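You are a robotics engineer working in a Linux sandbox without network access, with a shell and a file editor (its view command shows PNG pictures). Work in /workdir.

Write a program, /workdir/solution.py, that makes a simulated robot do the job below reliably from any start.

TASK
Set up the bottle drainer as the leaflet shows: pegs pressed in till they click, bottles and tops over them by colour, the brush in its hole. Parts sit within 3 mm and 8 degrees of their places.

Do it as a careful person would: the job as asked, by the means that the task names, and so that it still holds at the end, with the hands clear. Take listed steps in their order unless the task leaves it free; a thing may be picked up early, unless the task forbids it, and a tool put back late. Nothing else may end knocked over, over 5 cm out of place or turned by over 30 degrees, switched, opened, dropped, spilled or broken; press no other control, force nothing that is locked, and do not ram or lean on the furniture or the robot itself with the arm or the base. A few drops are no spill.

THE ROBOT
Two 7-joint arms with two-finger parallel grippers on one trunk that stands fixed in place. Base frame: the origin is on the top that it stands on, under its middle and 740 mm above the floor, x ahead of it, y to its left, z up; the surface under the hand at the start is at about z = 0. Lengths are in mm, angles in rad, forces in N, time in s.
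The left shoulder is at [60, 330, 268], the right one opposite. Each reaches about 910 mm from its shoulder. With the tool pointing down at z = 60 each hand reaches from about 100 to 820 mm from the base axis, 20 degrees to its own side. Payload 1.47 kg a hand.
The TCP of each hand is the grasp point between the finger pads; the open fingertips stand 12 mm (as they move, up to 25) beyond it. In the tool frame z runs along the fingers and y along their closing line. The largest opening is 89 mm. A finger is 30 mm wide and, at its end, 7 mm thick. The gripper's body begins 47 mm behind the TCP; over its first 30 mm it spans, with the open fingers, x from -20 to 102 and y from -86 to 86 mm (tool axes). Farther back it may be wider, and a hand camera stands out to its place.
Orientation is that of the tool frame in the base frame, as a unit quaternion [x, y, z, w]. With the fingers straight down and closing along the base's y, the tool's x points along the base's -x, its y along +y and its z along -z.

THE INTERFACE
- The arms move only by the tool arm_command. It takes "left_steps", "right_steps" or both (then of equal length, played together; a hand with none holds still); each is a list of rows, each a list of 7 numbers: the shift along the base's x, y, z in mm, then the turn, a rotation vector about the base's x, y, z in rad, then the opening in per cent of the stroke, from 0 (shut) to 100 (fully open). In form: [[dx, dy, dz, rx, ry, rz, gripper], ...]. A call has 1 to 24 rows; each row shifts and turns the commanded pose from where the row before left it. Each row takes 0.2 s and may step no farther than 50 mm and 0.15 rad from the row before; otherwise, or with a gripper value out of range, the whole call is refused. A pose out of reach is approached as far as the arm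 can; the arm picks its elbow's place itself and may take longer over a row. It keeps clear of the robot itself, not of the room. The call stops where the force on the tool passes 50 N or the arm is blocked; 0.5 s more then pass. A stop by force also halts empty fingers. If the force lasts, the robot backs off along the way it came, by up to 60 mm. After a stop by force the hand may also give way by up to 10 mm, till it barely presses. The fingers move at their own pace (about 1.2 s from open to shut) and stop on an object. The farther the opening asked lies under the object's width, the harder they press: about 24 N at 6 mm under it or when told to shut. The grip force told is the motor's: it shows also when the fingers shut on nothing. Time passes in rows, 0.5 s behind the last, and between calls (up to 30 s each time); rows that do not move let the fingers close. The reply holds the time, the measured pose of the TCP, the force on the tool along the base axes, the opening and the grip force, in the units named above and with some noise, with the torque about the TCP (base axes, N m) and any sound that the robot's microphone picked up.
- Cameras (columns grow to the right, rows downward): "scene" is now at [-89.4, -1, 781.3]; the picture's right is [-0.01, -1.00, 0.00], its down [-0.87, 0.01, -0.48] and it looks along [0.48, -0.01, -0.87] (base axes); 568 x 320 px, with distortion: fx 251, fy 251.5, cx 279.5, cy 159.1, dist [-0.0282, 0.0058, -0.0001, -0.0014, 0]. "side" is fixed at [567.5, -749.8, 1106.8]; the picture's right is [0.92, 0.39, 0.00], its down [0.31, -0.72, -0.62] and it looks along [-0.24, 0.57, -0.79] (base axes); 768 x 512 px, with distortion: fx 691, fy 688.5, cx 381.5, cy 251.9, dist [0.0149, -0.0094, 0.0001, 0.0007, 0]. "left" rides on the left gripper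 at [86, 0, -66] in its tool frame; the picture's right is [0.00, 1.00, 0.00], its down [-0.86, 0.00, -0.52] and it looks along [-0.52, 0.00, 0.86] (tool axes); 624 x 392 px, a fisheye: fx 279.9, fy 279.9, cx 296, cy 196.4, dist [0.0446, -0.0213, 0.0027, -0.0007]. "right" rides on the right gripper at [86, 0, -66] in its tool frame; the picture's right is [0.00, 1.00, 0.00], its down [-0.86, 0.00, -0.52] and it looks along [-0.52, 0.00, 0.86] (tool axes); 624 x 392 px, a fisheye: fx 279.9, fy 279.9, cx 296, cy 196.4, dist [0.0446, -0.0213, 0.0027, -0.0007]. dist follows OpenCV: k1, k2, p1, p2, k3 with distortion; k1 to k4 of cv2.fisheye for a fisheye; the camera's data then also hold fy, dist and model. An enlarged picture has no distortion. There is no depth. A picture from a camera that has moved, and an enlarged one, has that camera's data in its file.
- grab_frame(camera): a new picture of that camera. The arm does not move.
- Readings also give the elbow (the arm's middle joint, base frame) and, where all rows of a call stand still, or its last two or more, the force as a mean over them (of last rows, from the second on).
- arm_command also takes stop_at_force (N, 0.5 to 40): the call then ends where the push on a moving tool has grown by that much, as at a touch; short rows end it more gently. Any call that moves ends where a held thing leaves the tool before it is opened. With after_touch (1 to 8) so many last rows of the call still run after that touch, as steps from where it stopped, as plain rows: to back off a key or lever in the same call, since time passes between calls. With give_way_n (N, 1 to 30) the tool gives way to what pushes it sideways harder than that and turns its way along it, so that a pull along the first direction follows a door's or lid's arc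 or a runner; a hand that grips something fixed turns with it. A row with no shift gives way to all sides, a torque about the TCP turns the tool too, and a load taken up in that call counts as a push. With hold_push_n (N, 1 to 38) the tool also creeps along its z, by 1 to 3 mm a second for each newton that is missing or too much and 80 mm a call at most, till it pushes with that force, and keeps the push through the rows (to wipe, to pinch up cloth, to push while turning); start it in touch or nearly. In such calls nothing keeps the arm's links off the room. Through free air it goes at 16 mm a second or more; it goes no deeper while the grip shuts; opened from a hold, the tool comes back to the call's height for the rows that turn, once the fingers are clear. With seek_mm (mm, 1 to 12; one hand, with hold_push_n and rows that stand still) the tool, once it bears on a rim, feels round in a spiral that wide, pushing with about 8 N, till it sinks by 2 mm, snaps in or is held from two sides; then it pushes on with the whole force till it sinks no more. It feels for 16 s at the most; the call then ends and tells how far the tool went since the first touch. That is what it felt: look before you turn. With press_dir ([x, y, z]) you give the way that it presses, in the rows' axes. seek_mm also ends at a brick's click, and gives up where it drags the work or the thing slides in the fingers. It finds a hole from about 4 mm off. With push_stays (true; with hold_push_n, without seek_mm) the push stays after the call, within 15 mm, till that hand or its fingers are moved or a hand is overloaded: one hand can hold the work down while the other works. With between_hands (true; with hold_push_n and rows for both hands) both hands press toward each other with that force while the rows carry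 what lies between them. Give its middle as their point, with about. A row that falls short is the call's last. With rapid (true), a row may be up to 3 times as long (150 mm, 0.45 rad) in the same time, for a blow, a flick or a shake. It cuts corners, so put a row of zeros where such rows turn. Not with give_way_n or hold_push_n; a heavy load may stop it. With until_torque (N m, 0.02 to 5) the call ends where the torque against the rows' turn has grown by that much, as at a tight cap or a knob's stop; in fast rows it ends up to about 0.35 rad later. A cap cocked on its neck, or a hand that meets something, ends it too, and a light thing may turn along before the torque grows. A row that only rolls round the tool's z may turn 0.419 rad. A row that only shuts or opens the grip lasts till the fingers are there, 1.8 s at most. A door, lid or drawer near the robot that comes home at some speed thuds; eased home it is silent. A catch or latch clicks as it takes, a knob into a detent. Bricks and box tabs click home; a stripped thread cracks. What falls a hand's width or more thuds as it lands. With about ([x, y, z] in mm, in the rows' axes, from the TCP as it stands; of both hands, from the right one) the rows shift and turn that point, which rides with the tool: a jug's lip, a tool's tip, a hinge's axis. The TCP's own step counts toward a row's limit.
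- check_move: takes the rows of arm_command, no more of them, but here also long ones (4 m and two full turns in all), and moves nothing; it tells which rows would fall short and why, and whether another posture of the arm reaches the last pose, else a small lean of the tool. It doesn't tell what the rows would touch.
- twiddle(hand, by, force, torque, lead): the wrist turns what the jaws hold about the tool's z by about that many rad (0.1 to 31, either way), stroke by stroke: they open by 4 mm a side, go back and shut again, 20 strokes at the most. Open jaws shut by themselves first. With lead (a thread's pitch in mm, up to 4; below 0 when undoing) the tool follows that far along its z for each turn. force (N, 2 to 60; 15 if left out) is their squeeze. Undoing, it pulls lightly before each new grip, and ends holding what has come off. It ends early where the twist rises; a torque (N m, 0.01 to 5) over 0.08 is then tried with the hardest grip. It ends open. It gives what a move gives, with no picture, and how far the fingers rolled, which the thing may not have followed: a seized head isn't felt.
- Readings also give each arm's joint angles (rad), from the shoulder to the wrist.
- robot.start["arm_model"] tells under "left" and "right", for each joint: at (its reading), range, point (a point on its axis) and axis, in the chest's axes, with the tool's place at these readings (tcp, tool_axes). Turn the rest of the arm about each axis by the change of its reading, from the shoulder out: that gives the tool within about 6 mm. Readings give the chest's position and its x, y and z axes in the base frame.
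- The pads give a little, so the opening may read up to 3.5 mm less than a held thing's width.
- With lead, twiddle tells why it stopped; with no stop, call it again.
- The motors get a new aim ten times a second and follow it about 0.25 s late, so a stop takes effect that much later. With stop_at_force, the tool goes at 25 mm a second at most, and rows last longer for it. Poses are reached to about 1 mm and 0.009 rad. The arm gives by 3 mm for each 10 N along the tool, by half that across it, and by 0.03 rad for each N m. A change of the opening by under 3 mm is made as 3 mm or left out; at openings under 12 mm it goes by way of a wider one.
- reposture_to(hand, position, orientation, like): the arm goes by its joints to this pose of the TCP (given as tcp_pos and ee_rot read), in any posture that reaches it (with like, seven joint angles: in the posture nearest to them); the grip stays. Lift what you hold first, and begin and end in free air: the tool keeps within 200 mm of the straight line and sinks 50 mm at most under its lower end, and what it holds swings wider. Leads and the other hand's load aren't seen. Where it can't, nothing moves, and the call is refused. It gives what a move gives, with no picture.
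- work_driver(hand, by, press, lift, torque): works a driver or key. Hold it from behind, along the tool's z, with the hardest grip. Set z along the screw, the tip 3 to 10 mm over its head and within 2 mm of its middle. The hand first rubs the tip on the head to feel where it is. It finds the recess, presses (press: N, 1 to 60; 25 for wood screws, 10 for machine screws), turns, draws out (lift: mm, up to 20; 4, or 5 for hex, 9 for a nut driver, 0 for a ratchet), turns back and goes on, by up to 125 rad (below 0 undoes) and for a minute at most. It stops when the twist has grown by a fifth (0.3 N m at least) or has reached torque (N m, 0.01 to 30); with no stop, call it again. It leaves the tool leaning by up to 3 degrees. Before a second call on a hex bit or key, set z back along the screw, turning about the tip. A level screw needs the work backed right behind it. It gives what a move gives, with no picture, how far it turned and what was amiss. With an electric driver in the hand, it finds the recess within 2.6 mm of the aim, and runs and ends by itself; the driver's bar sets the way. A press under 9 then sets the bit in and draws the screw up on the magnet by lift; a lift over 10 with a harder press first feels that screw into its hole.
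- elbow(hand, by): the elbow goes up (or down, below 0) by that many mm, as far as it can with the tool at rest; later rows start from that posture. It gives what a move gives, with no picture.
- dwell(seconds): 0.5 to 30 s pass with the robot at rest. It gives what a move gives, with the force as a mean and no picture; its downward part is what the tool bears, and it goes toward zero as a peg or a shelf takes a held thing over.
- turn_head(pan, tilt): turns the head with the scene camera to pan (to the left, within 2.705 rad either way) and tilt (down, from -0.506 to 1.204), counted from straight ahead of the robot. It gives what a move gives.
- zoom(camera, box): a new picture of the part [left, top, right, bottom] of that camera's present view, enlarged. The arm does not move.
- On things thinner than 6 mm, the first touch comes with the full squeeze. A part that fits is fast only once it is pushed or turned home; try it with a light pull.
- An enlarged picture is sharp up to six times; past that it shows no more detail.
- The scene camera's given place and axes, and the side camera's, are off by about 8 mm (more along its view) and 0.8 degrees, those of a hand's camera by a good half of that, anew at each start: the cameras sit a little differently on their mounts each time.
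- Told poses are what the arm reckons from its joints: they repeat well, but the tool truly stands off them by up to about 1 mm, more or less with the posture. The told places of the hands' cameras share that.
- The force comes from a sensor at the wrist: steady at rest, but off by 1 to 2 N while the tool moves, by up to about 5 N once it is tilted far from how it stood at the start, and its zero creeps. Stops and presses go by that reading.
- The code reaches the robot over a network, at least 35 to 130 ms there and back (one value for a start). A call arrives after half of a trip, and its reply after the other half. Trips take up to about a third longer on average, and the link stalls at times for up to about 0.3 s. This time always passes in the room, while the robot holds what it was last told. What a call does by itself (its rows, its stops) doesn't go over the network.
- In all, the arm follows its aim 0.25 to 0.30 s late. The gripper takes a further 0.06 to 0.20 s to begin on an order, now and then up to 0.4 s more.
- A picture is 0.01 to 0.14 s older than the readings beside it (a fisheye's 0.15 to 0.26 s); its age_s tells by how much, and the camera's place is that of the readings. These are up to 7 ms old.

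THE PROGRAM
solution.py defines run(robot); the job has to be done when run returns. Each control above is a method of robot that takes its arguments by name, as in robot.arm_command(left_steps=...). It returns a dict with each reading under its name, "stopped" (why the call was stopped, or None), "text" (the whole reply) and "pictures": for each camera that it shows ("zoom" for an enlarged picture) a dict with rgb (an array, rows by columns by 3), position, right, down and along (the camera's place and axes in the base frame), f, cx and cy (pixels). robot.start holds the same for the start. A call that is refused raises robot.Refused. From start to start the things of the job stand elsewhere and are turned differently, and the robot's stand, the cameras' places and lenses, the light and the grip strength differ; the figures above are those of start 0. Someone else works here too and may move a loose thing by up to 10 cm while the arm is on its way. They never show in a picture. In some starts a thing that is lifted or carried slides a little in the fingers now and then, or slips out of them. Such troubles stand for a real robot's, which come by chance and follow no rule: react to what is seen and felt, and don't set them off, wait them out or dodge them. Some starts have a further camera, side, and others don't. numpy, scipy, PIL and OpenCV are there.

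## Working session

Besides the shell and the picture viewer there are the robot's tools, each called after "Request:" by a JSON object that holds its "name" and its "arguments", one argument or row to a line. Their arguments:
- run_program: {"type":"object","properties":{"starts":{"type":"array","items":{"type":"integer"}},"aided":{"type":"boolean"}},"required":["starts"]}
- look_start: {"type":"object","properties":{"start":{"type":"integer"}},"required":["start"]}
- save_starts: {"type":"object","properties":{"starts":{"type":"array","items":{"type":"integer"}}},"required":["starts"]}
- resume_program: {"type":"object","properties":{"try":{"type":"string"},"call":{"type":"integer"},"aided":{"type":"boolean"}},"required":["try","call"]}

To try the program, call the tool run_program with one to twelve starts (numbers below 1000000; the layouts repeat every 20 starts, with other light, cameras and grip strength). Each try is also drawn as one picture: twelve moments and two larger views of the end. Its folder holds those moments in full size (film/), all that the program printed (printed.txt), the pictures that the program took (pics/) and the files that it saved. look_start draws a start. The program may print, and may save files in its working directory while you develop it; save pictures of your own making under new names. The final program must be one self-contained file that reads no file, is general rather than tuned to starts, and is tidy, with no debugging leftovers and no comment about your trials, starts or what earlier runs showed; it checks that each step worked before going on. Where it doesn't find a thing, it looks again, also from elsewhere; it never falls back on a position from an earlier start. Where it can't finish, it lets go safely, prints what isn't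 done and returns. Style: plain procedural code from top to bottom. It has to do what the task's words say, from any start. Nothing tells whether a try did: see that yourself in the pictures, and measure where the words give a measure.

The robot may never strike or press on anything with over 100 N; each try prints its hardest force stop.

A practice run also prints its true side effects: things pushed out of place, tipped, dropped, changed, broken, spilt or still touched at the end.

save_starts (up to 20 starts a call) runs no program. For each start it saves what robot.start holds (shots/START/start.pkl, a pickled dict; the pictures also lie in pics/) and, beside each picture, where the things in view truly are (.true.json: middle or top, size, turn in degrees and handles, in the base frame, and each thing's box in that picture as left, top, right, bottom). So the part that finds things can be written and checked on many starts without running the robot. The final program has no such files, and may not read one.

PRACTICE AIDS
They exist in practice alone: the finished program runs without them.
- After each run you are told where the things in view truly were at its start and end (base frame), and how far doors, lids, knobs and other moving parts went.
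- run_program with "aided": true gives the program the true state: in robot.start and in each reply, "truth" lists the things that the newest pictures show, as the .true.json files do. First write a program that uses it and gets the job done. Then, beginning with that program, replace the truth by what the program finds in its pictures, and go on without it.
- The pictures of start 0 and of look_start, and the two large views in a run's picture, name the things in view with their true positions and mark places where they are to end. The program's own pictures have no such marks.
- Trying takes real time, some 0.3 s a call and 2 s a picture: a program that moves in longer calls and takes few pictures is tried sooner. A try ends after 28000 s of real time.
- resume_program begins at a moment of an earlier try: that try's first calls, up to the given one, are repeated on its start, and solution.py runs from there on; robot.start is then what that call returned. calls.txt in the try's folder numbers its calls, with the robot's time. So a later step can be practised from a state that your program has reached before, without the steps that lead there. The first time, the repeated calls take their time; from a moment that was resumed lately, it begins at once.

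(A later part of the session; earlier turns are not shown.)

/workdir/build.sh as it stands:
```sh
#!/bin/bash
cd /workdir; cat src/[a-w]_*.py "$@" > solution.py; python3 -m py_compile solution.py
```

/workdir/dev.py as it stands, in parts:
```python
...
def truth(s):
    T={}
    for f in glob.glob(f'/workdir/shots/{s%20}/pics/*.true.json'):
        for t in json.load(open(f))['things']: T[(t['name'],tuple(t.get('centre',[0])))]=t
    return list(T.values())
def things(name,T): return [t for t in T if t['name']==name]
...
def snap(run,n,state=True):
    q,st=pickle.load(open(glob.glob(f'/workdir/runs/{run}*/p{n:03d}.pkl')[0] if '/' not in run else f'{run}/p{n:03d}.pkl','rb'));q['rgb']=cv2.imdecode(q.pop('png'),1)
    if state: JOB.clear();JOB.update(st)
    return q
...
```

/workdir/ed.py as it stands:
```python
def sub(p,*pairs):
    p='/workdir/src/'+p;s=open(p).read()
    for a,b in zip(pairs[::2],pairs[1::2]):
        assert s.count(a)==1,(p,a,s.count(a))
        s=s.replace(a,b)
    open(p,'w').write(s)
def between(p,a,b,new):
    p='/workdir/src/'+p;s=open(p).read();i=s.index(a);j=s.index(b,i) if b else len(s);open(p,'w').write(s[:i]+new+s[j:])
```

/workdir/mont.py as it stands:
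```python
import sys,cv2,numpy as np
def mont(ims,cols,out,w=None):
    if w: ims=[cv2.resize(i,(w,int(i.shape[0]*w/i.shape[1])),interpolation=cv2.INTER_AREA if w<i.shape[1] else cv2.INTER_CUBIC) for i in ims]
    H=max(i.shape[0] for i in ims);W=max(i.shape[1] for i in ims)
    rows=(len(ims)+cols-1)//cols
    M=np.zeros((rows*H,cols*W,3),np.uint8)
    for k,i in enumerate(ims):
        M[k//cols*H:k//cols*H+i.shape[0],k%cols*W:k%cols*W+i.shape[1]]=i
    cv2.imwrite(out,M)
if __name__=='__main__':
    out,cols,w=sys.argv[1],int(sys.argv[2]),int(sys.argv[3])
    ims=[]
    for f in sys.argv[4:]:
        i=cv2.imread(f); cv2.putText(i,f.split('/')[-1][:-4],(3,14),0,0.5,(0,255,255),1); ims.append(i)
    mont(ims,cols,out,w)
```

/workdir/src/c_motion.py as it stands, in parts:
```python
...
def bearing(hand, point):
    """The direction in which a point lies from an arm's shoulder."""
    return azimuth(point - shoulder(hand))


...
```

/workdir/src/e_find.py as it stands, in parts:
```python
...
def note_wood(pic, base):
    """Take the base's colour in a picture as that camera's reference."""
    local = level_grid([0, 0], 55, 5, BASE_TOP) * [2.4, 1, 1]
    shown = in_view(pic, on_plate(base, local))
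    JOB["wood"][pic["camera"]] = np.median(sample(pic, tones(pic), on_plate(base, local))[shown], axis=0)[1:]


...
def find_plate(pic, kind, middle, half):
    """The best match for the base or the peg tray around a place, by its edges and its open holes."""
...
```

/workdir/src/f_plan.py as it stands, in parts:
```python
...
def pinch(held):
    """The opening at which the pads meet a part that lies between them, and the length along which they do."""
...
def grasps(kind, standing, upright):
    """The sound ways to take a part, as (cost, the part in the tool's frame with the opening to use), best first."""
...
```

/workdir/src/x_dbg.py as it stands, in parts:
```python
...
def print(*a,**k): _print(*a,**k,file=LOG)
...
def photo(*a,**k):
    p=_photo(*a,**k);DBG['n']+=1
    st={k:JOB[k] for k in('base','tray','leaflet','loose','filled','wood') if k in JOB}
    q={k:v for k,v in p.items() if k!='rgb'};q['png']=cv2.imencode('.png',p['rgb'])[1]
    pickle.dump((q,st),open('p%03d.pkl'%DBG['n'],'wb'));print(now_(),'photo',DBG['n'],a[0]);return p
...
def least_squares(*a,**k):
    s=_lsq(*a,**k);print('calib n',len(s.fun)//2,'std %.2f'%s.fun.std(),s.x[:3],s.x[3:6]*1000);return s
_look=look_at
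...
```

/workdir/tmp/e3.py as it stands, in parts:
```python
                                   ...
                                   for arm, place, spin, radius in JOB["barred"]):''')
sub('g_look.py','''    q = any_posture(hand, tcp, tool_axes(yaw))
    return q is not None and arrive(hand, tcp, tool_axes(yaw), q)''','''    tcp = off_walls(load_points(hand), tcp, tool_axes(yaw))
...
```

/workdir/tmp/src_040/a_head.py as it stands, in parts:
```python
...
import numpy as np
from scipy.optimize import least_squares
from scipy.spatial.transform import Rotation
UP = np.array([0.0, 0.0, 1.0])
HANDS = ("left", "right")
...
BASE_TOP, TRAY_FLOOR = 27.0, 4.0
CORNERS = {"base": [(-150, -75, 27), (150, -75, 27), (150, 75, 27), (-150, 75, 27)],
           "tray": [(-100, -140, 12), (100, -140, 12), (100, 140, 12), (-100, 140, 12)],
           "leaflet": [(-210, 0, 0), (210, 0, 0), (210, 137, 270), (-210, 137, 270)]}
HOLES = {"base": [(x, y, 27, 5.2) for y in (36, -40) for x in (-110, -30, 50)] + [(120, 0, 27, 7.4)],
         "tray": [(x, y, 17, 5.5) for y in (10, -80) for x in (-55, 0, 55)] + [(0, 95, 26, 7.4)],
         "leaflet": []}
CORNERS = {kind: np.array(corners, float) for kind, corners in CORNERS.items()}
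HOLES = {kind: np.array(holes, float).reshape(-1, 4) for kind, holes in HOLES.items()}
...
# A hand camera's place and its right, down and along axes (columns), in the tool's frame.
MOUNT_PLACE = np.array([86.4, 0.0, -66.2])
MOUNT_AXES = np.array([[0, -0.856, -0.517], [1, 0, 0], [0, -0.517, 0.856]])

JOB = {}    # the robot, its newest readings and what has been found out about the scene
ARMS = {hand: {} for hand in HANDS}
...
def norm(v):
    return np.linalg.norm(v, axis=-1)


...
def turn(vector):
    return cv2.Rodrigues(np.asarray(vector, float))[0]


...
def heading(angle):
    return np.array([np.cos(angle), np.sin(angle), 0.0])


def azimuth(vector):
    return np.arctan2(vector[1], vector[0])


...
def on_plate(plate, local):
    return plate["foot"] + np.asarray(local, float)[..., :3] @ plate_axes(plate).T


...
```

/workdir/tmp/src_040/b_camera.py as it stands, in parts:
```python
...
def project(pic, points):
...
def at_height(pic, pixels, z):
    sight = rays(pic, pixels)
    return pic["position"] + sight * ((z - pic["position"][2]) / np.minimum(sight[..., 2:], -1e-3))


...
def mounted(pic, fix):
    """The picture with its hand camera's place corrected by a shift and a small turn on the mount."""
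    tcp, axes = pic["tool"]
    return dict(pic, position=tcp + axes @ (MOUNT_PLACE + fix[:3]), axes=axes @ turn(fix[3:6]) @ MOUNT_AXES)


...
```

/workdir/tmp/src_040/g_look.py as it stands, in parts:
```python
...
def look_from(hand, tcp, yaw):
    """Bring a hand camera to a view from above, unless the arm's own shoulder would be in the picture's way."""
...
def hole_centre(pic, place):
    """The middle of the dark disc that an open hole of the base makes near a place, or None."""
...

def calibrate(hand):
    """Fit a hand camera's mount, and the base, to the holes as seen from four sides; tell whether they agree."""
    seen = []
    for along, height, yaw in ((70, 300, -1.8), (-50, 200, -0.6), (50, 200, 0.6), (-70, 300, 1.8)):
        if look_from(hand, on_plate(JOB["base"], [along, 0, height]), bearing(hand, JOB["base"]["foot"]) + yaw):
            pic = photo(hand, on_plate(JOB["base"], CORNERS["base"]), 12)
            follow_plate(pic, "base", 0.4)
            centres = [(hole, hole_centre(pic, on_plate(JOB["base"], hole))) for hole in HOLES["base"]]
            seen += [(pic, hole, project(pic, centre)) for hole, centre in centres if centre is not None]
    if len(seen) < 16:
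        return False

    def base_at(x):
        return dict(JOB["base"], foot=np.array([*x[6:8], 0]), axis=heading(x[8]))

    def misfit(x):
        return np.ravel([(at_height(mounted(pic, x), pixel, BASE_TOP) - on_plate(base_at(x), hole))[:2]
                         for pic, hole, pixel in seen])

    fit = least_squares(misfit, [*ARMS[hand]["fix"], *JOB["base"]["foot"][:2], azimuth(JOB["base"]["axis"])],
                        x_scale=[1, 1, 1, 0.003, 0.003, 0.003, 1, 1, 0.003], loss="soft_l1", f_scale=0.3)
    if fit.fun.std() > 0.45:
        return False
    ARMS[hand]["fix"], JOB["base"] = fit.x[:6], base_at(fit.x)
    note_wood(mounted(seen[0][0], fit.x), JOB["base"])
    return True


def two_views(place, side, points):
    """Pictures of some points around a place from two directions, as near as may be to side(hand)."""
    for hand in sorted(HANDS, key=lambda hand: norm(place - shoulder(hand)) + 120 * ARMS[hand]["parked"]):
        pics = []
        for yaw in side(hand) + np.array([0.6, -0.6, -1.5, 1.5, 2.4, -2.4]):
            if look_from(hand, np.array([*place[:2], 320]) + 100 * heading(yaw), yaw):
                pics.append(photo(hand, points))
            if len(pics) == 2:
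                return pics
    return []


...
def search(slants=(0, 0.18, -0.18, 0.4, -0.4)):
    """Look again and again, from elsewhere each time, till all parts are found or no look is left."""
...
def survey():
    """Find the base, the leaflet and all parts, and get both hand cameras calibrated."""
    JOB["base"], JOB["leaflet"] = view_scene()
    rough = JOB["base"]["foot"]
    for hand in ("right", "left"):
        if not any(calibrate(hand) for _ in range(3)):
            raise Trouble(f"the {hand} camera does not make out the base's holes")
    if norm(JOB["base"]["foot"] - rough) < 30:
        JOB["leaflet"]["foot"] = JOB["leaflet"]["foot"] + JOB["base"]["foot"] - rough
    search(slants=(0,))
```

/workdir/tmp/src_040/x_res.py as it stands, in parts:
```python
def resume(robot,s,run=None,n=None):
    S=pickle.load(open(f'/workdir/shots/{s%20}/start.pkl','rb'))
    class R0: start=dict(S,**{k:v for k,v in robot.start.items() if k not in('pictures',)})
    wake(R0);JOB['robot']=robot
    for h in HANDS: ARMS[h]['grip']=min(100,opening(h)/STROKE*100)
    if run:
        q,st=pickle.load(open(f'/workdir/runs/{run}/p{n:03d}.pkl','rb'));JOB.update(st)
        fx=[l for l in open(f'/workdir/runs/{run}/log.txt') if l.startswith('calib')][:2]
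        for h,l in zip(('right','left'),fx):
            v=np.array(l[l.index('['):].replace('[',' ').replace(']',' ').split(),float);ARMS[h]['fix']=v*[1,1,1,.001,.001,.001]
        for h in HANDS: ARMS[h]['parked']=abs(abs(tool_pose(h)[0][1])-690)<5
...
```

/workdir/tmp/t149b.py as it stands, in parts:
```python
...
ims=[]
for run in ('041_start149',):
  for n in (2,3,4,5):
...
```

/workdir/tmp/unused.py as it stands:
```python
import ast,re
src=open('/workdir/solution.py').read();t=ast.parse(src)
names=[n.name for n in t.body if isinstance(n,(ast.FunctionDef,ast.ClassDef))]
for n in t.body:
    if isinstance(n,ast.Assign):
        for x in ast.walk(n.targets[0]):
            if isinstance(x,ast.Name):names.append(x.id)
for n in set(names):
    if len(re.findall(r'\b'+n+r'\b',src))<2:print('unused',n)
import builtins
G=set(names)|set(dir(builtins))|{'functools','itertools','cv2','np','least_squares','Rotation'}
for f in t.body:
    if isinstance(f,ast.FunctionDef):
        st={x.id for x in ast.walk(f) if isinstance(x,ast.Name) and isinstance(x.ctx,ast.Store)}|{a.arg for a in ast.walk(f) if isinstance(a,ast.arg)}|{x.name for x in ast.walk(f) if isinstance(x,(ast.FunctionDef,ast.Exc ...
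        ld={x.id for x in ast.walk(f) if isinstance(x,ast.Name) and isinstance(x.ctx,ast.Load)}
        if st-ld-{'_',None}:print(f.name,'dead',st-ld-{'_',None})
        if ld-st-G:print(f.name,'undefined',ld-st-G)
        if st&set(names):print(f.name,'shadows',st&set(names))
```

View /workdir/tmp/m.png

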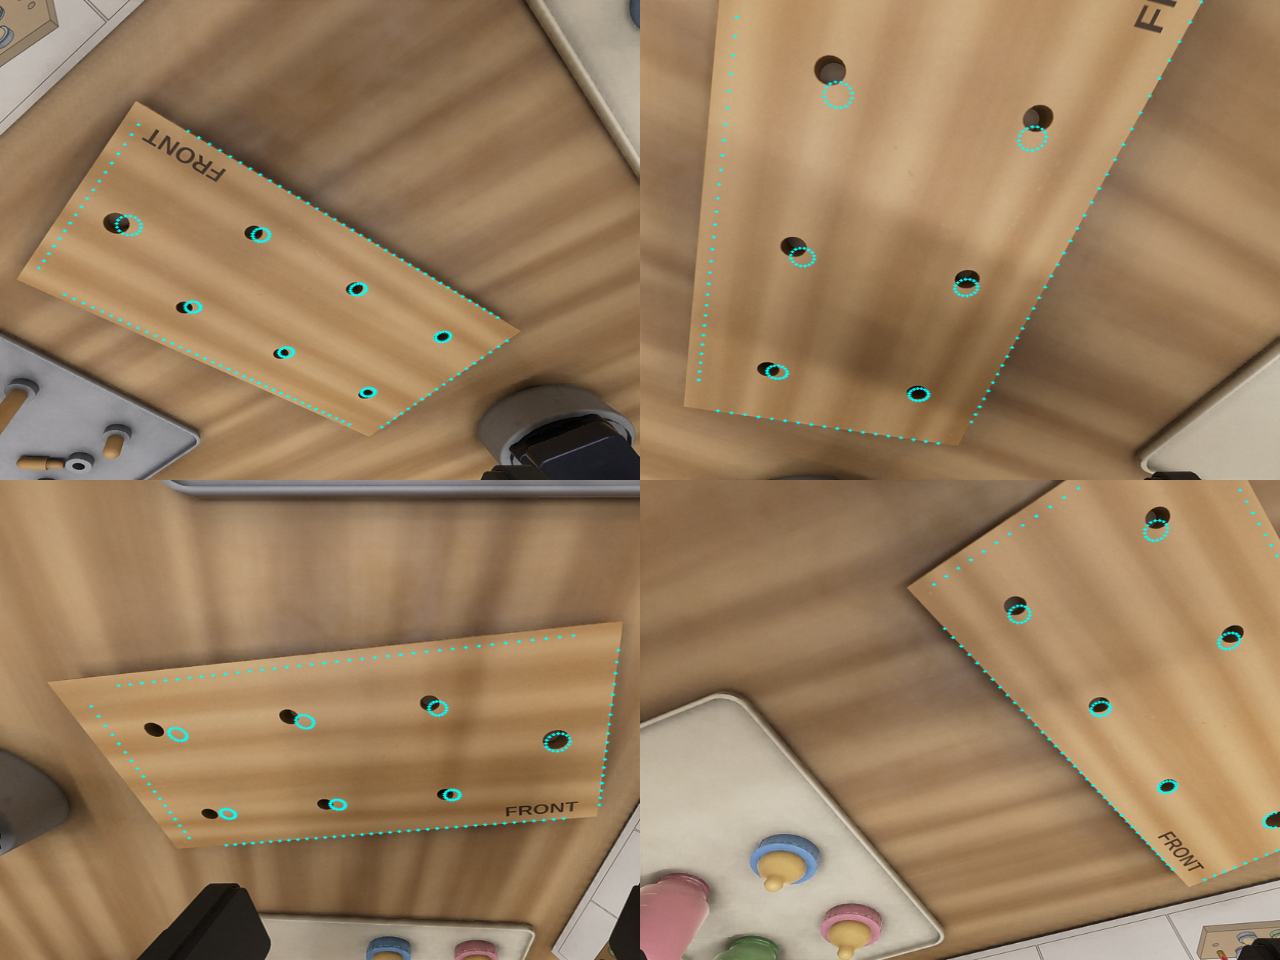

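```bash
cd /workdir && cat > tmp/e45.py <<'EOF'
from ed import *
between('g_look.py','def calibrate(hand):','def two_views(','''def sighted_holes(pic):
    """Find the base with a camera whose height is in doubt; give its holes as (picture, hole, pixel)."""
    trials = [dict(pic, position=pic["position"] + lift * UP) for lift in range(-24, 25, 6)]
    fits = [(find_plate(trial, "base", JOB["base"]["foot"], 120), trial) for trial in trials]
    base, trial = max(fits, key=lambda fit: fit[0]["score"])
    if base["score"] < 0.6:
        return []
    JOB["base"], centres = base, [(hole, hole_centre(trial, on_plate(base, hole))) for hole in HOLES["base"]]
    return [(pic, hole, project(trial, centre)) for hole, centre in centres if centre is not None]


def fit_mount(hand, seen):
    """Fit a hand camera's mount, and the base, to sighted holes; tell whether they agree with a likely mount."""
    def base_at(x):
        return dict(JOB["base"], foot=np.array([*x[6:8], 0]), axis=heading(x[8]))

    def misfit(x):
        gaps = [at_height(mounted(pic, x), pixel, BASE_TOP) - on_plate(base_at(x), hole) for pic, hole, pixel in seen]
        return np.r_[np.ravel(gaps), 0.1 * x[:6] / MOUNT_DOUBT]

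    fit = least_squares(misfit, [*np.zeros(6), *JOB["base"]["foot"][:2], azimuth(JOB["base"]["axis"])],
                        x_scale=[1, 1, 1, 0.003, 0.003, 0.003, 1, 1, 0.003], loss="soft_l1", f_scale=0.3)
    if fit.fun.std() > 0.6 or max(abs(fit.x[:6]) / MOUNT_DOUBT) > 6:
        return False
    ARMS[hand]["fix"], JOB["base"] = fit.x[:6], base_at(fit.x)
    note_wood(mounted(seen[0][0], fit.x), JOB["base"])
    return True


def calibrate(hand, swing):
    """Look at the base's holes from four sides, all turned by swing; tell whether that gave the camera's mount."""
    seen = []
    for along, height, yaw in ((70, 300, -1.8), (-50, 200, -0.6), (50, 200, 0.6), (-70, 300, 1.8)):
        place = on_plate(JOB["base"], [along, 0, height])
        if look_from(hand, place, bearing(hand, JOB["base"]["foot"]) + yaw + swing):
            seen += sighted_holes(photo(hand, on_plate(JOB["base"], CORNERS["base"]), 12))
    return len(seen) >= 16 and fit_mount(hand, seen)


''')
sub('g_look.py','calibrate(hand) for _ in range(3))','calibrate(hand, swing) for swing in (0, 0.3, -0.3))')
sub('a_head.py','''MOUNT_AXES = np.array([[0, -0.856, -0.517], [1, 0, 0], [0, -0.517, 0.856]])
''','''MOUNT_AXES = np.array([[0, -0.856, -0.517], [1, 0, 0], [0, -0.517, 0.856]])
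MOUNT_DOUBT = np.array([5, 5, 5, 0.008, 0.008, 0.008])      # how far it usually is shifted and turned from there
''')
EOF
./py tmp/e45.py; cat > tmp/tcal.py <<'EOF'
from dev import *
import time
cv2.setNumThreads(1)
part=int(sys.argv[1]);rng=np.random.default_rng(part)
_l=least_squares
def least_squares(*a,**k):
    s=_l(*a,**k);global LAST;LAST=s;return s
g=fit_mount.__globals__;g['least_squares']=least_squares
runs=['041_start149']*3+[d.split('/')[-1] for d in sorted(glob.glob('runs/03[27]_*'))]
for i,run in list(enumerate(runs))[part::2]:
    L=open(f'runs/{run}/log.txt').read().split('\n')
    for hand in HANDS:
        ns=[];old=''
        for l in L:
            if l.startswith('calib') and ns: old=l;break
            if ' photo ' in l and l.endswith(hand): ns.append(int(l.split()[3]))
        if not old or len(ns)>4: continue
        pics=[snap(run,n,False) for n in ns];snap(run,ns[0]);JOB['wood']={}
        for h in HANDS: ARMS[h].update(held=None,fix=np.zeros(6))
        extra=rng.normal(size=6)*MOUNT_DOUBT*(i>0)*(0.6 if '149' in run else 1.2)
        g['MOUNT_PLACE']=np.array([86.4,0,-66.2])+extra[:3];g['MOUNT_AXES']=turn(extra[3:])@np.array([[0,-0.856,-0.517],[1,0,0],[0,-0.517,0.856]])
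        t=time.time();seen=[];cnt=[];sc=[]
        for p in pics:
            s=sighted_holes(mounted(p,np.zeros(6)));seen+=s;cnt.append(len(s));sc.append(round(float(JOB['base']['score']),2))
        ok=len(seen)>=16 and fit_mount(hand,seen)
        x=ARMS[hand]['fix'];o=np.array(old[old.index('['):].replace('[',' ').replace(']',' ').split(),float)
        print(run[-3:],hand[0],ok,cnt,sc,'std %.2f'%LAST.fun.std(),'fix',x[:3].round(),'vs old',(x[:3]+extra[:3]-o[:3]).round(1),((x[3:]+extra[3:])*1000-o[3:]).round(1),'%.0fs'%(time.time()-t),flush=True)
EOF
(./py tmp/tcal.py 0 > tmp/c0.txt 2>&1 &) ; timeout 560 ./py tmp/tcal.py 1 > tmp/c1.txt 2>&1; cat tmp/c0.txt tmp/c1.txt | cut -c1-170
```

```text
149 r True [7, 6, 7, 4] [0.97, 0.99, 0.98, 0.96] std 0.09 fix [-8.  0. 11.] vs old [94.4 14.8 -3.2] [ 10.4  26.2 937.3] 22s
149 r True [7, 6, 7, 4] [0.98, 0.99, 0.98, 0.98] std 0.09 fix [-11.  -3.  13.] vs old [94.4 14.8 -3.2] [ 10.4  26.2 937.3] 22s
101 l True [7, 6, 7, 7] [0.99, 0.99, 0.96, 0.99] std 0.09 fix [17.  5. 12.] vs old [0.  0.  0.1] [-0.  0. -0.] 22s
101 r True [7, 7, 5, 7] [0.99, 0.96, 0.99, 0.97] std 0.11 fix [-11.  -2.  10.] vs old [-0.  -0.1  0.1] [-0.3 -0.1  0.2] 22s
103 l True [7, 6, 7, 7] [0.99, 0.98, 0.9, 0.98] std 0.07 fix [-9. -0. -1.] vs old [-0.1 -0.  -0. ] [-0.1  0.2  0.2] 23s
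103 r True [7, 7, 5, 7] [0.98, 0.97, 0.99, 0.98] std 0.12 fix [7. 1. 5.] vs old [-0.1 -0.  -0.1] [ 0.   0.2 -0.2] 23s
105 l True [7, 7, 7, 7] [0.94, 0.95, 0.98, 0.94] std 0.19 fix [ 5.  3. -8.] vs old [-0.1  0.  -0. ] [0.2 0.2 0.1] 22s
105 r True [7, 7, 7, 7] [0.98, 0.86, 0.89, 0.99] std 0.08 fix [-13.  -4.   4.] vs old [-0.1 -0.  -0. ] [-0.1  0.1  0.1] 23s
107 l True [7, 7, 7, 7] [0.97, 0.95, 0.98, 0.98] std 0.08 fix [ -9. -12.  -8.] vs old [ 0.  -0.1 -0. ] [-0.1 -0.  -0. ] 23s
107 r True [7, 7, 7, 7] [0.98, 0.89, 0.92, 0.99] std 0.10 fix [ 6.  2. -4.] vs old [0.1 0.1 0. ] [ 0.2 -0.1 -0.1] 23s
109 l True [5, 7, 7, 7] [0.99, 0.96, 0.95, 0.96] std 0.19 fix [  0.  10. -10.] vs old [-0. -0. -0.] [-0.1  0.   0. ] 22s
109 r True [7, 6, 7, 7] [0.96, 0.92, 0.95, 0.97] std 0.10 fix [-16.  -5.  -4.] vs old [ 0.  0. -0.] [-0.  0.  0.] 22s
111 l True [7, 7, 7, 7] [0.98, 0.96, 0.99, 0.97] std 0.08 fix [-6. -1. -7.] vs old [-0. -0. -0.] [-0.1 -0.  -0. ] 22s
111 r True [7, 7, 7, 7] [0.99, 0.95, 0.96, 0.99] std 0.07 fix [-5. -9. -4.] vs old [0.  0.1 0. ] [ 0.1  0.  -0.1] 22s
113 l True [7, 7, 7] [0.87, 0.95, 0.97] std 0.06 fix [10.  0. -4.] vs old [-0.   0.1  0. ] [0.2 0.1 0.1] 17s
113 r True [7, 6, 7, 7] [0.98, 0.99, 0.97, 0.98] std 0.10 fix [-3. -4.  6.] vs old [-0. -0. -0.] [-0.1  0.1  0. ] 22s
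115 l True [5, 7, 7, 6] [1.0, 0.96, 0.96, 0.95] std 0.11 fix [-0.  3.  7.] vs old [ 0. -0.  0.] [-0. -0.  0.] 22s
115 r True [7, 6, 7, 7] [0.95, 0.99, 0.98, 0.95] std 0.10 fix [1. 5. 1.] vs old [-0. -0. -0.] [-0.1  0.1  0.1] 21s
117 l True [7, 7, 7, 7] [0.98, 0.96, 0.95, 0.99] std 0.08 fix [17. -1.  7.] vs old [-0.  -0.1 -0.1] [-0.1  0.1  0.1] 22s
117 r True [7, 7, 7, 7] [0.98, 0.94, 0.96, 0.97] std 0.28 fix [-6. 11. -4.] vs old [ 0.  0. -0.] [-0.  -0.1  0.2] 21s
119 l True [6, 7, 7, 6] [0.98, 0.94, 0.93, 0.99] std 0.07 fix [-4. -7. -7.] vs old [ 0.1 -0.1  0. ] [-0.  -0.2  0.1] 22s
119 r True [7, 6, 7, 7] [0.99, 0.88, 0.88, 0.97] std 0.09 fix [15.  0. -4.] vs old [-0.1 -0.   0. ] [-0.1  0.   0.1] 22s
127 l True [7, 7, 7, 7] [0.96, 0.9, 0.91, 0.97] std 0.05 fix [ 4. -8. -8.] vs old [-0.  0. -0.] [0.1 0.  0. ] 21s
127 r True [7, 7, 7, 7] [0.98, 0.96, 0.96, 0.99] std 0.16 fix [ 17. -13. -12.] vs old [-0.  -0.1  0. ] [-0.1 -0.1 -0.1] 21s
130 l True [7, 7, 7, 7] [0.98, 0.9, 0.96, 0.97] std 0.07 fix [-3.  2.  8.] vs old [-0. -0. -0.] [-0.  0.  0.] 22s
149 r True [7, 6, 7, 4] [0.98, 0.87, 0.9, 0.97] std 0.09 fix [-9. -2. 10.] vs old [94.4 14.8 -3.2] [ 10.5  26.2 937.4] 22s
100 l True [7, 7, 6, 7] [0.99, 0.91, 0.91, 0.98] std 0.07 fix [-4. -4.  3.] vs old [ 0. -0.  0.] [-0. -0.  0.] 22s
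100 r True [7, 7, 7, 6] [0.94, 0.97, 0.97, 0.98] std 0.10 fix [0. 4. 0.] vs old [ 0.   0.1 -0. ] [ 0.1  0.  -0. ] 21s
102 l True [7, 7, 7, 7] [0.92, 0.93, 0.93, 0.97] std 0.12 fix [ 9.  3. -9.] vs old [-0.  -0.  -0.1] [-0.1  0.1  0.2] 22s
102 r True [7, 7, 7, 7] [0.97, 0.98, 0.95, 0.96] std 0.10 fix [22.  9. -5.] vs old [ 0.1 -0.1 -0. ] [ 0.  -0.1  0.1] 23s
104 l True [7, 6, 7, 7] [0.98, 0.95, 0.95, 0.96] std 0.09 fix [-12.   7.   5.] vs old [-0.   0.1 -0. ] [-0.   0.1  0.1] 23s
104 r True [7, 7, 6, 7] [0.98, 0.87, 0.96, 0.98] std 0.14 fix [-4.  8.  0.] vs old [-0.   0.   0.1] [ 0.  -0.2  0.1] 22s
106 l True [5, 7, 7, 7] [0.99, 0.97, 0.97, 0.98] std 0.09 fix [ 4.  2. -7.] vs old [-0.  0.  0.] [0.2 0.  0.1] 23s
106 r True [7, 6, 7, 7] [0.98, 0.98, 0.98, 0.98] std 0.07 fix [-6.  1. -3.] vs old [ 0. -0. -0.] [ 0. -0.  0.] 23s
108 l True [7, 7, 7, 6] [0.97, 0.99, 0.97, 1.0] std 0.08 fix [-9.  5. -2.] vs old [ 0.  0. -0.] [-0.  -0.1 -0.1] 23s
108 r True [7, 7, 7, 7] [0.97, 0.85, 0.95, 0.93] std 0.10 fix [-5. -2.  4.] vs old [-0.  -0.1  0. ] [-0.1 -0.2 -0.2] 23s
110 l True [7, 7, 7, 7] [0.97, 0.95, 0.88, 0.97] std 0.06 fix [ 0. -3.  5.] vs old [0. 0. 0.] [0.  0.1 0.1] 22s
110 r True [7, 7, 7, 7] [0.98, 0.95, 0.95, 0.98] std 0.12 fix [10. -7. -3.] vs old [-0.1  0.1 -0.1] [ 0.1  0.1 -0.1] 22s
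112 l True [7, 7, 5, 7] [0.96, 0.96, 0.96, 0.96] std 0.07 fix [-1.  3. -7.] vs old [0.  0.  0.1] [-0.  -0.1 -0. ] 22s
112 r True [6, 7, 7, 6] [0.99, 0.97, 0.97, 1.0] std 0.09 fix [-1. -1.  1.] vs old [0. 0. 0.] [-0.1  0.  -0.1] 22s
114 l True [7, 7, 7, 7] [0.95, 0.91, 0.95, 0.96] std 0.06 fix [-9.  3.  2.] vs old [ 0. -0.  0.] [-0.1  0.  -0.1] 22s
114 r True [7, 7, 7, 7] [0.99, 0.95, 0.96, 0.98] std 0.06 fix [0. 2. 7.] vs old [0. 0. 0.] [ 0.1 -0.1 -0.1] 22s
116 l True [6, 7, 7, 7] [0.92, 0.95, 0.97, 0.92] std 0.11 fix [ 2. -3. -2.] vs old [0.  0.1 0. ] [0.1 0.  0. ] 21s
116 r True [7, 7, 7, 7] [0.98, 0.94, 0.95, 0.99] std 0.08 fix [-8.  1. -4.] vs old [ 0.  -0.   0.1] [-0.  -0.2 -0.2] 21s
118 l True [7, 7, 7, 7] [0.96, 0.96, 0.97, 0.98] std 0.06 fix [2. 1. 1.] vs old [ 0.1 -0.1  0. ] [-0.1 -0.1 -0. ] 21s
118 r True [6, 7, 7, 7] [0.94, 0.96, 0.86, 0.94] std 0.09 fix [-12.  14.  15.] vs old [-0.  0.  0.] [ 0. -0. -0.] 21s
120 l True [7, 7, 6, 7] [0.97, 0.86, 0.89, 0.98] std 0.09 fix [  8. -10.  13.] vs old [-0.  -0.1  0.4] [-0.3 -0.4  0.3] 21s
120 r True [7, 7, 7, 6] [0.94, 0.98, 0.87, 0.97] std 0.07 fix [-0. -1.  9.] vs old [ 0. -0. -0.] [-0.2  0.1 -0. ] 21s
129 l True [5, 7, 7, 7] [0.99, 0.95, 0.95, 0.97] std 0.06 fix [ 9. 11. -2.] vs old [ 0.   0.4 -0.1] [1.  0.  0.9] 21s
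129 r True [7, 6, 7, 7] [0.97, 0.98, 0.97, 0.98] std 0.07 fix [-9.  2.  2.] vs old [ 0.  0. -0.] [ 0.  0. -0.] 21s
```

```bash
cd /workdir; L=runs/041_start147/log.txt; a=$(grep -n "fill (4)" $L | cut -d: -f1); b=$(grep -n "fill (5)" $L | cut -d: -f1); sed -n "${a},${b}p" $L | grep -vE "photo|^      |descend|take \(|close_look|shut|TEXT" | cut -c1-250 | head -50; grep -h "find_plate ({},base,\[300" runs/03[27]*/log.txt runs/041*/log.txt | wc -l
```

```text
  614 #403 fill (4) -> True
  614 #403 PLAN pe short peg m[222.9 349.2  11. ] a[-62. -78.   0.] s0.82 right cost 14.5 w19 pick ([227.7 355.1  36.6],yaw-128/t-20) place ([402.8 329.3  36.6],yaw-92/t-20) station pe short peg m[402.5 321.8  10.9] a[  -3. -100.    0.] s0.82
  648 #419 grip (right,pe short peg m[223.4 350.   11. ] a[-61. -80.   1.] s0.91,[228.  356.   36.6],yaw-127/t-20, short peg m[15.8 -0.  21.6] a[ 94.  -0. -34.] s0.00) -> None
  651 #422 verdict right hand would fall short: row 3, 4, 5, 6, 7, 8, 9, 10, 11, 12, 13, 14, 15, 16, 17 (row 3: the arm would meet the other arm; short by 7.0 mm and 0.227 rad; another posture of the arm reaches the last pose)
  651 #423 verdict right hand would fall short: row 1, 2 (row 1: joint 7 at its end (1 is at the shoulder); short by 16.0 mm and 0.052 rad; another posture of the arm reaches the last pose)
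  653 #425 REFUSED reposture_to was refused: it found no way there; nothing moved
  653 #425 reposture (right,[402.8 328.9 271.7],yaw-92/t-20,[1.  0.8 0.  0.9 0.2 1.2 2.6]) RAISED reposture_to was refused: it found no way there; nothing moved
  653 #425 travel RAISED reposture_to was refused: it found no way there; nothing moved
short peg in hole 6: the short peg cannot be carried there
While clearing up: the short peg cannot be carried there
While clearing up: the short peg cannot be carried there
While clearing up: the short peg cannot be carried there
  660 #430 held short peg foot [-3.4  0.  28. ] -> [-3.2 -0.  27.7] dax [-0.  0. -0.] s0.90  TRUE d[ 0.8  0.1 -0.3] tilt90 z[125.0, 143.0]
  671 #438   ! None stopped in row 6 (right hand): the force on the tool changed by as much as was asked; the  [407.7 325.6  36. ] [0.4 0.1 0.3]
  674 #439 lower (right,pe short peg m[401.  321.5  10.9] a[-88. -47.   0.] s0.91) -> 0.2
  675 #440 release (right) -> pe short peg m[401.1 322.   11.1] a[-88. -48.   0.] s0.00
  680 #443 PLAN pe short peg m[401.1 322.   11.1] a[-88. -48.   0.] s1.00 left cost 1.4 w23 pick ([387.4 314.6  34. ],yaw29/t40) place ([351.8  49.4  55.3],yaw-120/t-50) 
  686 #445 reposture (right,[ 150. -540.  380.],yaw109/t0,[-0.1 -1.  -0.5  2.2 -0.4  1.9 -2.4]) -> None
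  715 #462 grip (left,pe short peg m[402.2 321.4  11. ] a[-87. -48.   1.] s0.86,[388.5 313.8  33.9],yaw29/t40, short peg m[-2.7 -0.  27.6] a[-76.   0. -64.] s0.00) -> None
  726 #468 check_base (left) -> {}
  727 #470 held short peg foot [13.1  0.  41.1] -> [13.7 -0.2 40.9] dax [ 0.1 -0.  -0.1] s0.92  TRUE d[-0.2  0.3  0.3] tilt1 z[134.0, 174.0]
  746 #488 feel 16.1:-1,-0,1 14.8:-0,-1,1 13.9:-2,-1,4 14.0:-1,-1,6 13.8:-2,-0,11 dxy [ 0.4 -0.8] 
  747 #489 lower (left,pe short peg m[363.   67.5  33. ] a[  0.   0. 100.] s0.00,True) -> 13.8
  754 #494 find_plate ({},base,[327.9 120.1   0. ],120) ->  base m[328.  120.5   0. ] a[ 95. -30.   0.] s0.79
  754 #494 check_base (left) -> {}
  756 #496 held short peg foot [13.7 -0.2 40.9] -> [13.6  0.1 40.6] dax [ 0.  0. -0.] s0.91  TRUE d[ 0.3  0.8 -0.1] tilt2 z[133.0, 173.0]
  773 #512 feel 16.4:-1,-0,1 14.1:-1,-0,2 12.9:-1,-0,2 12.4:-1,1,3 10.3:-1,0,2 9.1:-1,-2,4 7.4:-1,-1,2 6.3:-1,-1,4 dxy [0.  0.1] 
  778 #518 lower (left,pe short peg m[363.   67.9  33. ] a[  0.   0. 100.] s0.00,True) -> 6.3
  779 #519 release (left) -> pe short peg m[363.   68.3  39.4] a[  0.  -0. 100.] s0.00
  784 #522 install (left,5) -> False
  788 #525 check_base (left) -> {}
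  807 #543   ! snap None [364.8  68.1  77.5] [-0.9  0.4  8.1]
  808 #543 feel 12.3:-1,-0,1 10.0:-0,-0,1 8.6:-0,-0,1 7.3:-0,-0,1 6.1:-0,-0,2 5.9:-0,0,5 4.8:-1,-0,6 4.1:-1,-0,8 3.7:-1,-0,9 2.0:-1,0,8 0.1:-1,0,8 dxy [1.1 0.1] CLICK
  810 #546 press_home (5) -> True
  810 #546 fill (5) -> True
34
```

```bash
cd /workdir && cat > tmp/tleaf.py <<'EOF'
from dev import *
import re
out=[]
for d in sorted(glob.glob('runs/03[279]_*')+glob.glob('runs/041_*')):
    s=int(d.split('start')[1]);T=truth(s);L=open(d+'/log.txt').read()
    m=re.search(r'find_plate \(\{\},base,\[300.*?base m\[([^\]]*)\]',L);b=np.array(m.group(1).split(),float)
    tb=np.array(things('drainer base',T)[0]['centre']);lf=things('drainer leaflet',T)
    q=snap(d.split('/')[-1],max(int(f[-7:-4]) for f in glob.glob(d+'/p*.pkl')))
    e=(JOB['leaflet']['foot']-np.array(lf[0]['centre'])+[96,0,0])[:2] if lf else np.zeros(2)
    out.append((s,round(norm((b-tb)[:2])),e.round().tolist()))
print(sorted(out,key=lambda o:-o[1]))
EOF
./py tmp/tleaf.py
```

```text
[(113, 87, [2.0, -3.0]), (102, 31, [-25.0, 15.0]), (106, 25, [-2.0, 0.0]), (119, 22, [-5.0, -3.0]), (149, 22, [-1.0, -22.0]), (109, 19, [1.0, -0.0]), (86, 18, [3.0, 1.0]), (107, 16, [0.0, 0.0]), (100, 15, [0.0, 3.0]), (117, 13, [0.0, 0.0]), (117, 13, [0.0, 0.0]), (101, 12, [6.0, -3.0]), (112, 12, [1.0, 1.0]), (116, 12, [-0.0, 3.0]), (76, 12, [5.0, 2.0]), (140, 12, [-5.0, 6.0]), (104, 11, [-2.0, 4.0]), (129, 11, [2.0, 1.0]), (146, 11, [12.0, -1.0]), (127, 10, [0.0, 0.0]), (82, 10, [2.0, 0.0]), (105, 9, [5.0, -3.0]), (118, 8, [0.0, 0.0]), (120, 8, [6.0, 4.0]), (108, 7, [1.0, -2.0]), (111, 7, [10.0, -3.0]), (130, 7, [4.0, -2.0]), (77, 7, [0.0, 0.0]), (103, 6, [3.0, 4.0]), (110, 6, [1.0, 3.0]), (114, 5, [11.0, -2.0]), (115, 5, [4.0, 0.0]), (147, 2, [0.0, 0.0])]
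```

```bash
cd /workdir && sed -i 's/ - rough) < 30:/ - rough) < 45:/' src/g_look.py && grep -n "rough" src/g_look.py; grep -h -A1 " shut " runs/041*/log.txt | grep -v "^--" | paste - - | grep " grip " | sed -E 's/.*shut ([0-9.]+).*grip \((left|right),([a-z]+ [a-z ]+) m.*,(yaw[^,]*),.*\)( ->| RAISED).*/\3 \1 \4\5/' | grep top | sort | head -20; grep -B3 "did not shut on the top" runs/032_start111/log.txt | grep " grip " | cut -c1-200; cat > tmp/tg.py <<'EOF'
from dev import *
for c,h in grasps('top',True,True): print(round(c,2),h['foot'],h['axis'],'span %.1f'%h['span'],'touch',pinch(h)[1])
EOF
./py tmp/tg.py
```

```text
168:    rough = JOB["base"]["foot"]
172:    if norm(JOB["base"]["foot"] - rough) < 45:
173:        JOB["leaflet"]["foot"] = JOB["leaflet"]["foot"] + JOB["base"]["foot"] - rough
bl top 42.5 yaw60/t-14 ->
bl top 42.8 yaw15/t-14 ->
bl top 43.9 yaw15/t-14 ->
gr top 42.8 yaw30/t-15 ->
gr top 43.5 yaw30/t-14 ->
gr top 43.9 yaw-60/t-14 ->
gr top 43.9 yaw15/t-14 ->
pi top 42.5 yaw30/t14 ->
pi top 42.8 yaw45/t-14 ->
pi top 43.9 yaw45/t29 ->
  944 #677 grip (left,pi top m[ 412.6 -128.7   29.6] a[ -0.   0. 100.] s0.94,[ 412.6 -128.7   35.5],yaw75/t-14, top m[1.5 0.  5.7] a[-25.   0. -97.] s0.00) RAISED the fingers did not shut on the top
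0.0 [ 0.    0.   28.48] [ 0.  0. -1.] span 43.8 touch 12.0
0.6 [-7.82  0.   30.48] [ 0.25  0.   -0.97] span 43.8 touch 9.5
0.6 [ 7.82  0.   30.48] [-0.25  0.   -0.97] span 43.8 touch 9.5
0.82 [-15.3    0.    29.02] [ 0.48  0.   -0.88] span 43.8 touch 10.5
0.82 [15.3   0.   29.02] [-0.48  0.   -0.88] span 43.8 touch 10.5
1.12 [-18.19   0.    27.35] [ 0.68  0.   -0.73] span 43.8 touch 11.5
1.58 [-20.18   0.    24.66] [ 0.84  0.   -0.54] span 43.8 touch 10.5
```

```bash
cd /workdir && L=runs/039_start76/log.txt; n=$(grep -n "did not shut on the top" $L | head -1 | cut -d: -f1); sed -n "$((n+1)),$((n+16))p" $L | grep -vE "photo" | cut -c1-190; for s in 140 144; do P=runs/040_start$s; grep -c . $P/calls.txt; done
```

```text
 1251 #781 take (pi top m[ 432.9 -190.1   29.6] a[ -0.  -0. 100.] s0.90,{}) RAISED the fingers did not shut on the top
pink top: the fingers did not shut on the top
 1263 #789 look_at ([ 432.9 -189.5    0. ],0) missing [] doubt []
 1263 #789 PLAN pi top m[ 397.4 -258.5   29.5] a[  0.   0. 100.] s0.91 right cost 1.6 w54 pick ([ 397.3 -258.5   35.4],yaw15/t-14) place ([178.6  28.5  58.5],yaw-60/t-14) 
 1282 #796 close_look (pi top m[ 397.4 -258.5   29.5] a[  0.   0. 100.] s0.91,right,[ 397.3 -258.5   35.4],yaw15/t-14,[ 397.3 -258.5  150. ],[ 0.2 -0.1  0.   2.4 -0.   1.1 -0. ]) -> pi top m
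 1296 #805 descend (right,[ 397.6 -258.2   35.4],yaw15/t-14) -> True
 1297 #806 grip (right,pi top m[ 397.6 -258.2   29.5] a[  0.   0. 100.] s0.93,[ 397.6 -258.2   35.4],yaw15/t-14, top m[1.5 0.  5.7] a[-25.   0. -97.] s0.00) -> None
 1300 #808 take (pi top m[ 397.4 -258.5   29.5] a[  0.   0. 100.] s0.91,{}) -> True
 1308 #812 find_plate ({},base,[290.7  62.2   0. ],120) ->  base m[290.7  61.8   0. ] a[100.  -6.   0.] s0.66
        base m[290.7  61.9   0. ] a[100.  -6.   0.] s0.66
1008
1039
```

```bash
cd /workdir && ./build.sh && awk 'length>120{print FILENAME": "FNR}' solution.py; python3 tmp/unused.py; rm -rf tmp/src_042; cp -r src tmp/src_042; md5sum solution.py
```

```text
unused run
misplaced dead {'hand'}
f4347583700a33747761c9db7b98121a  solution.py
```

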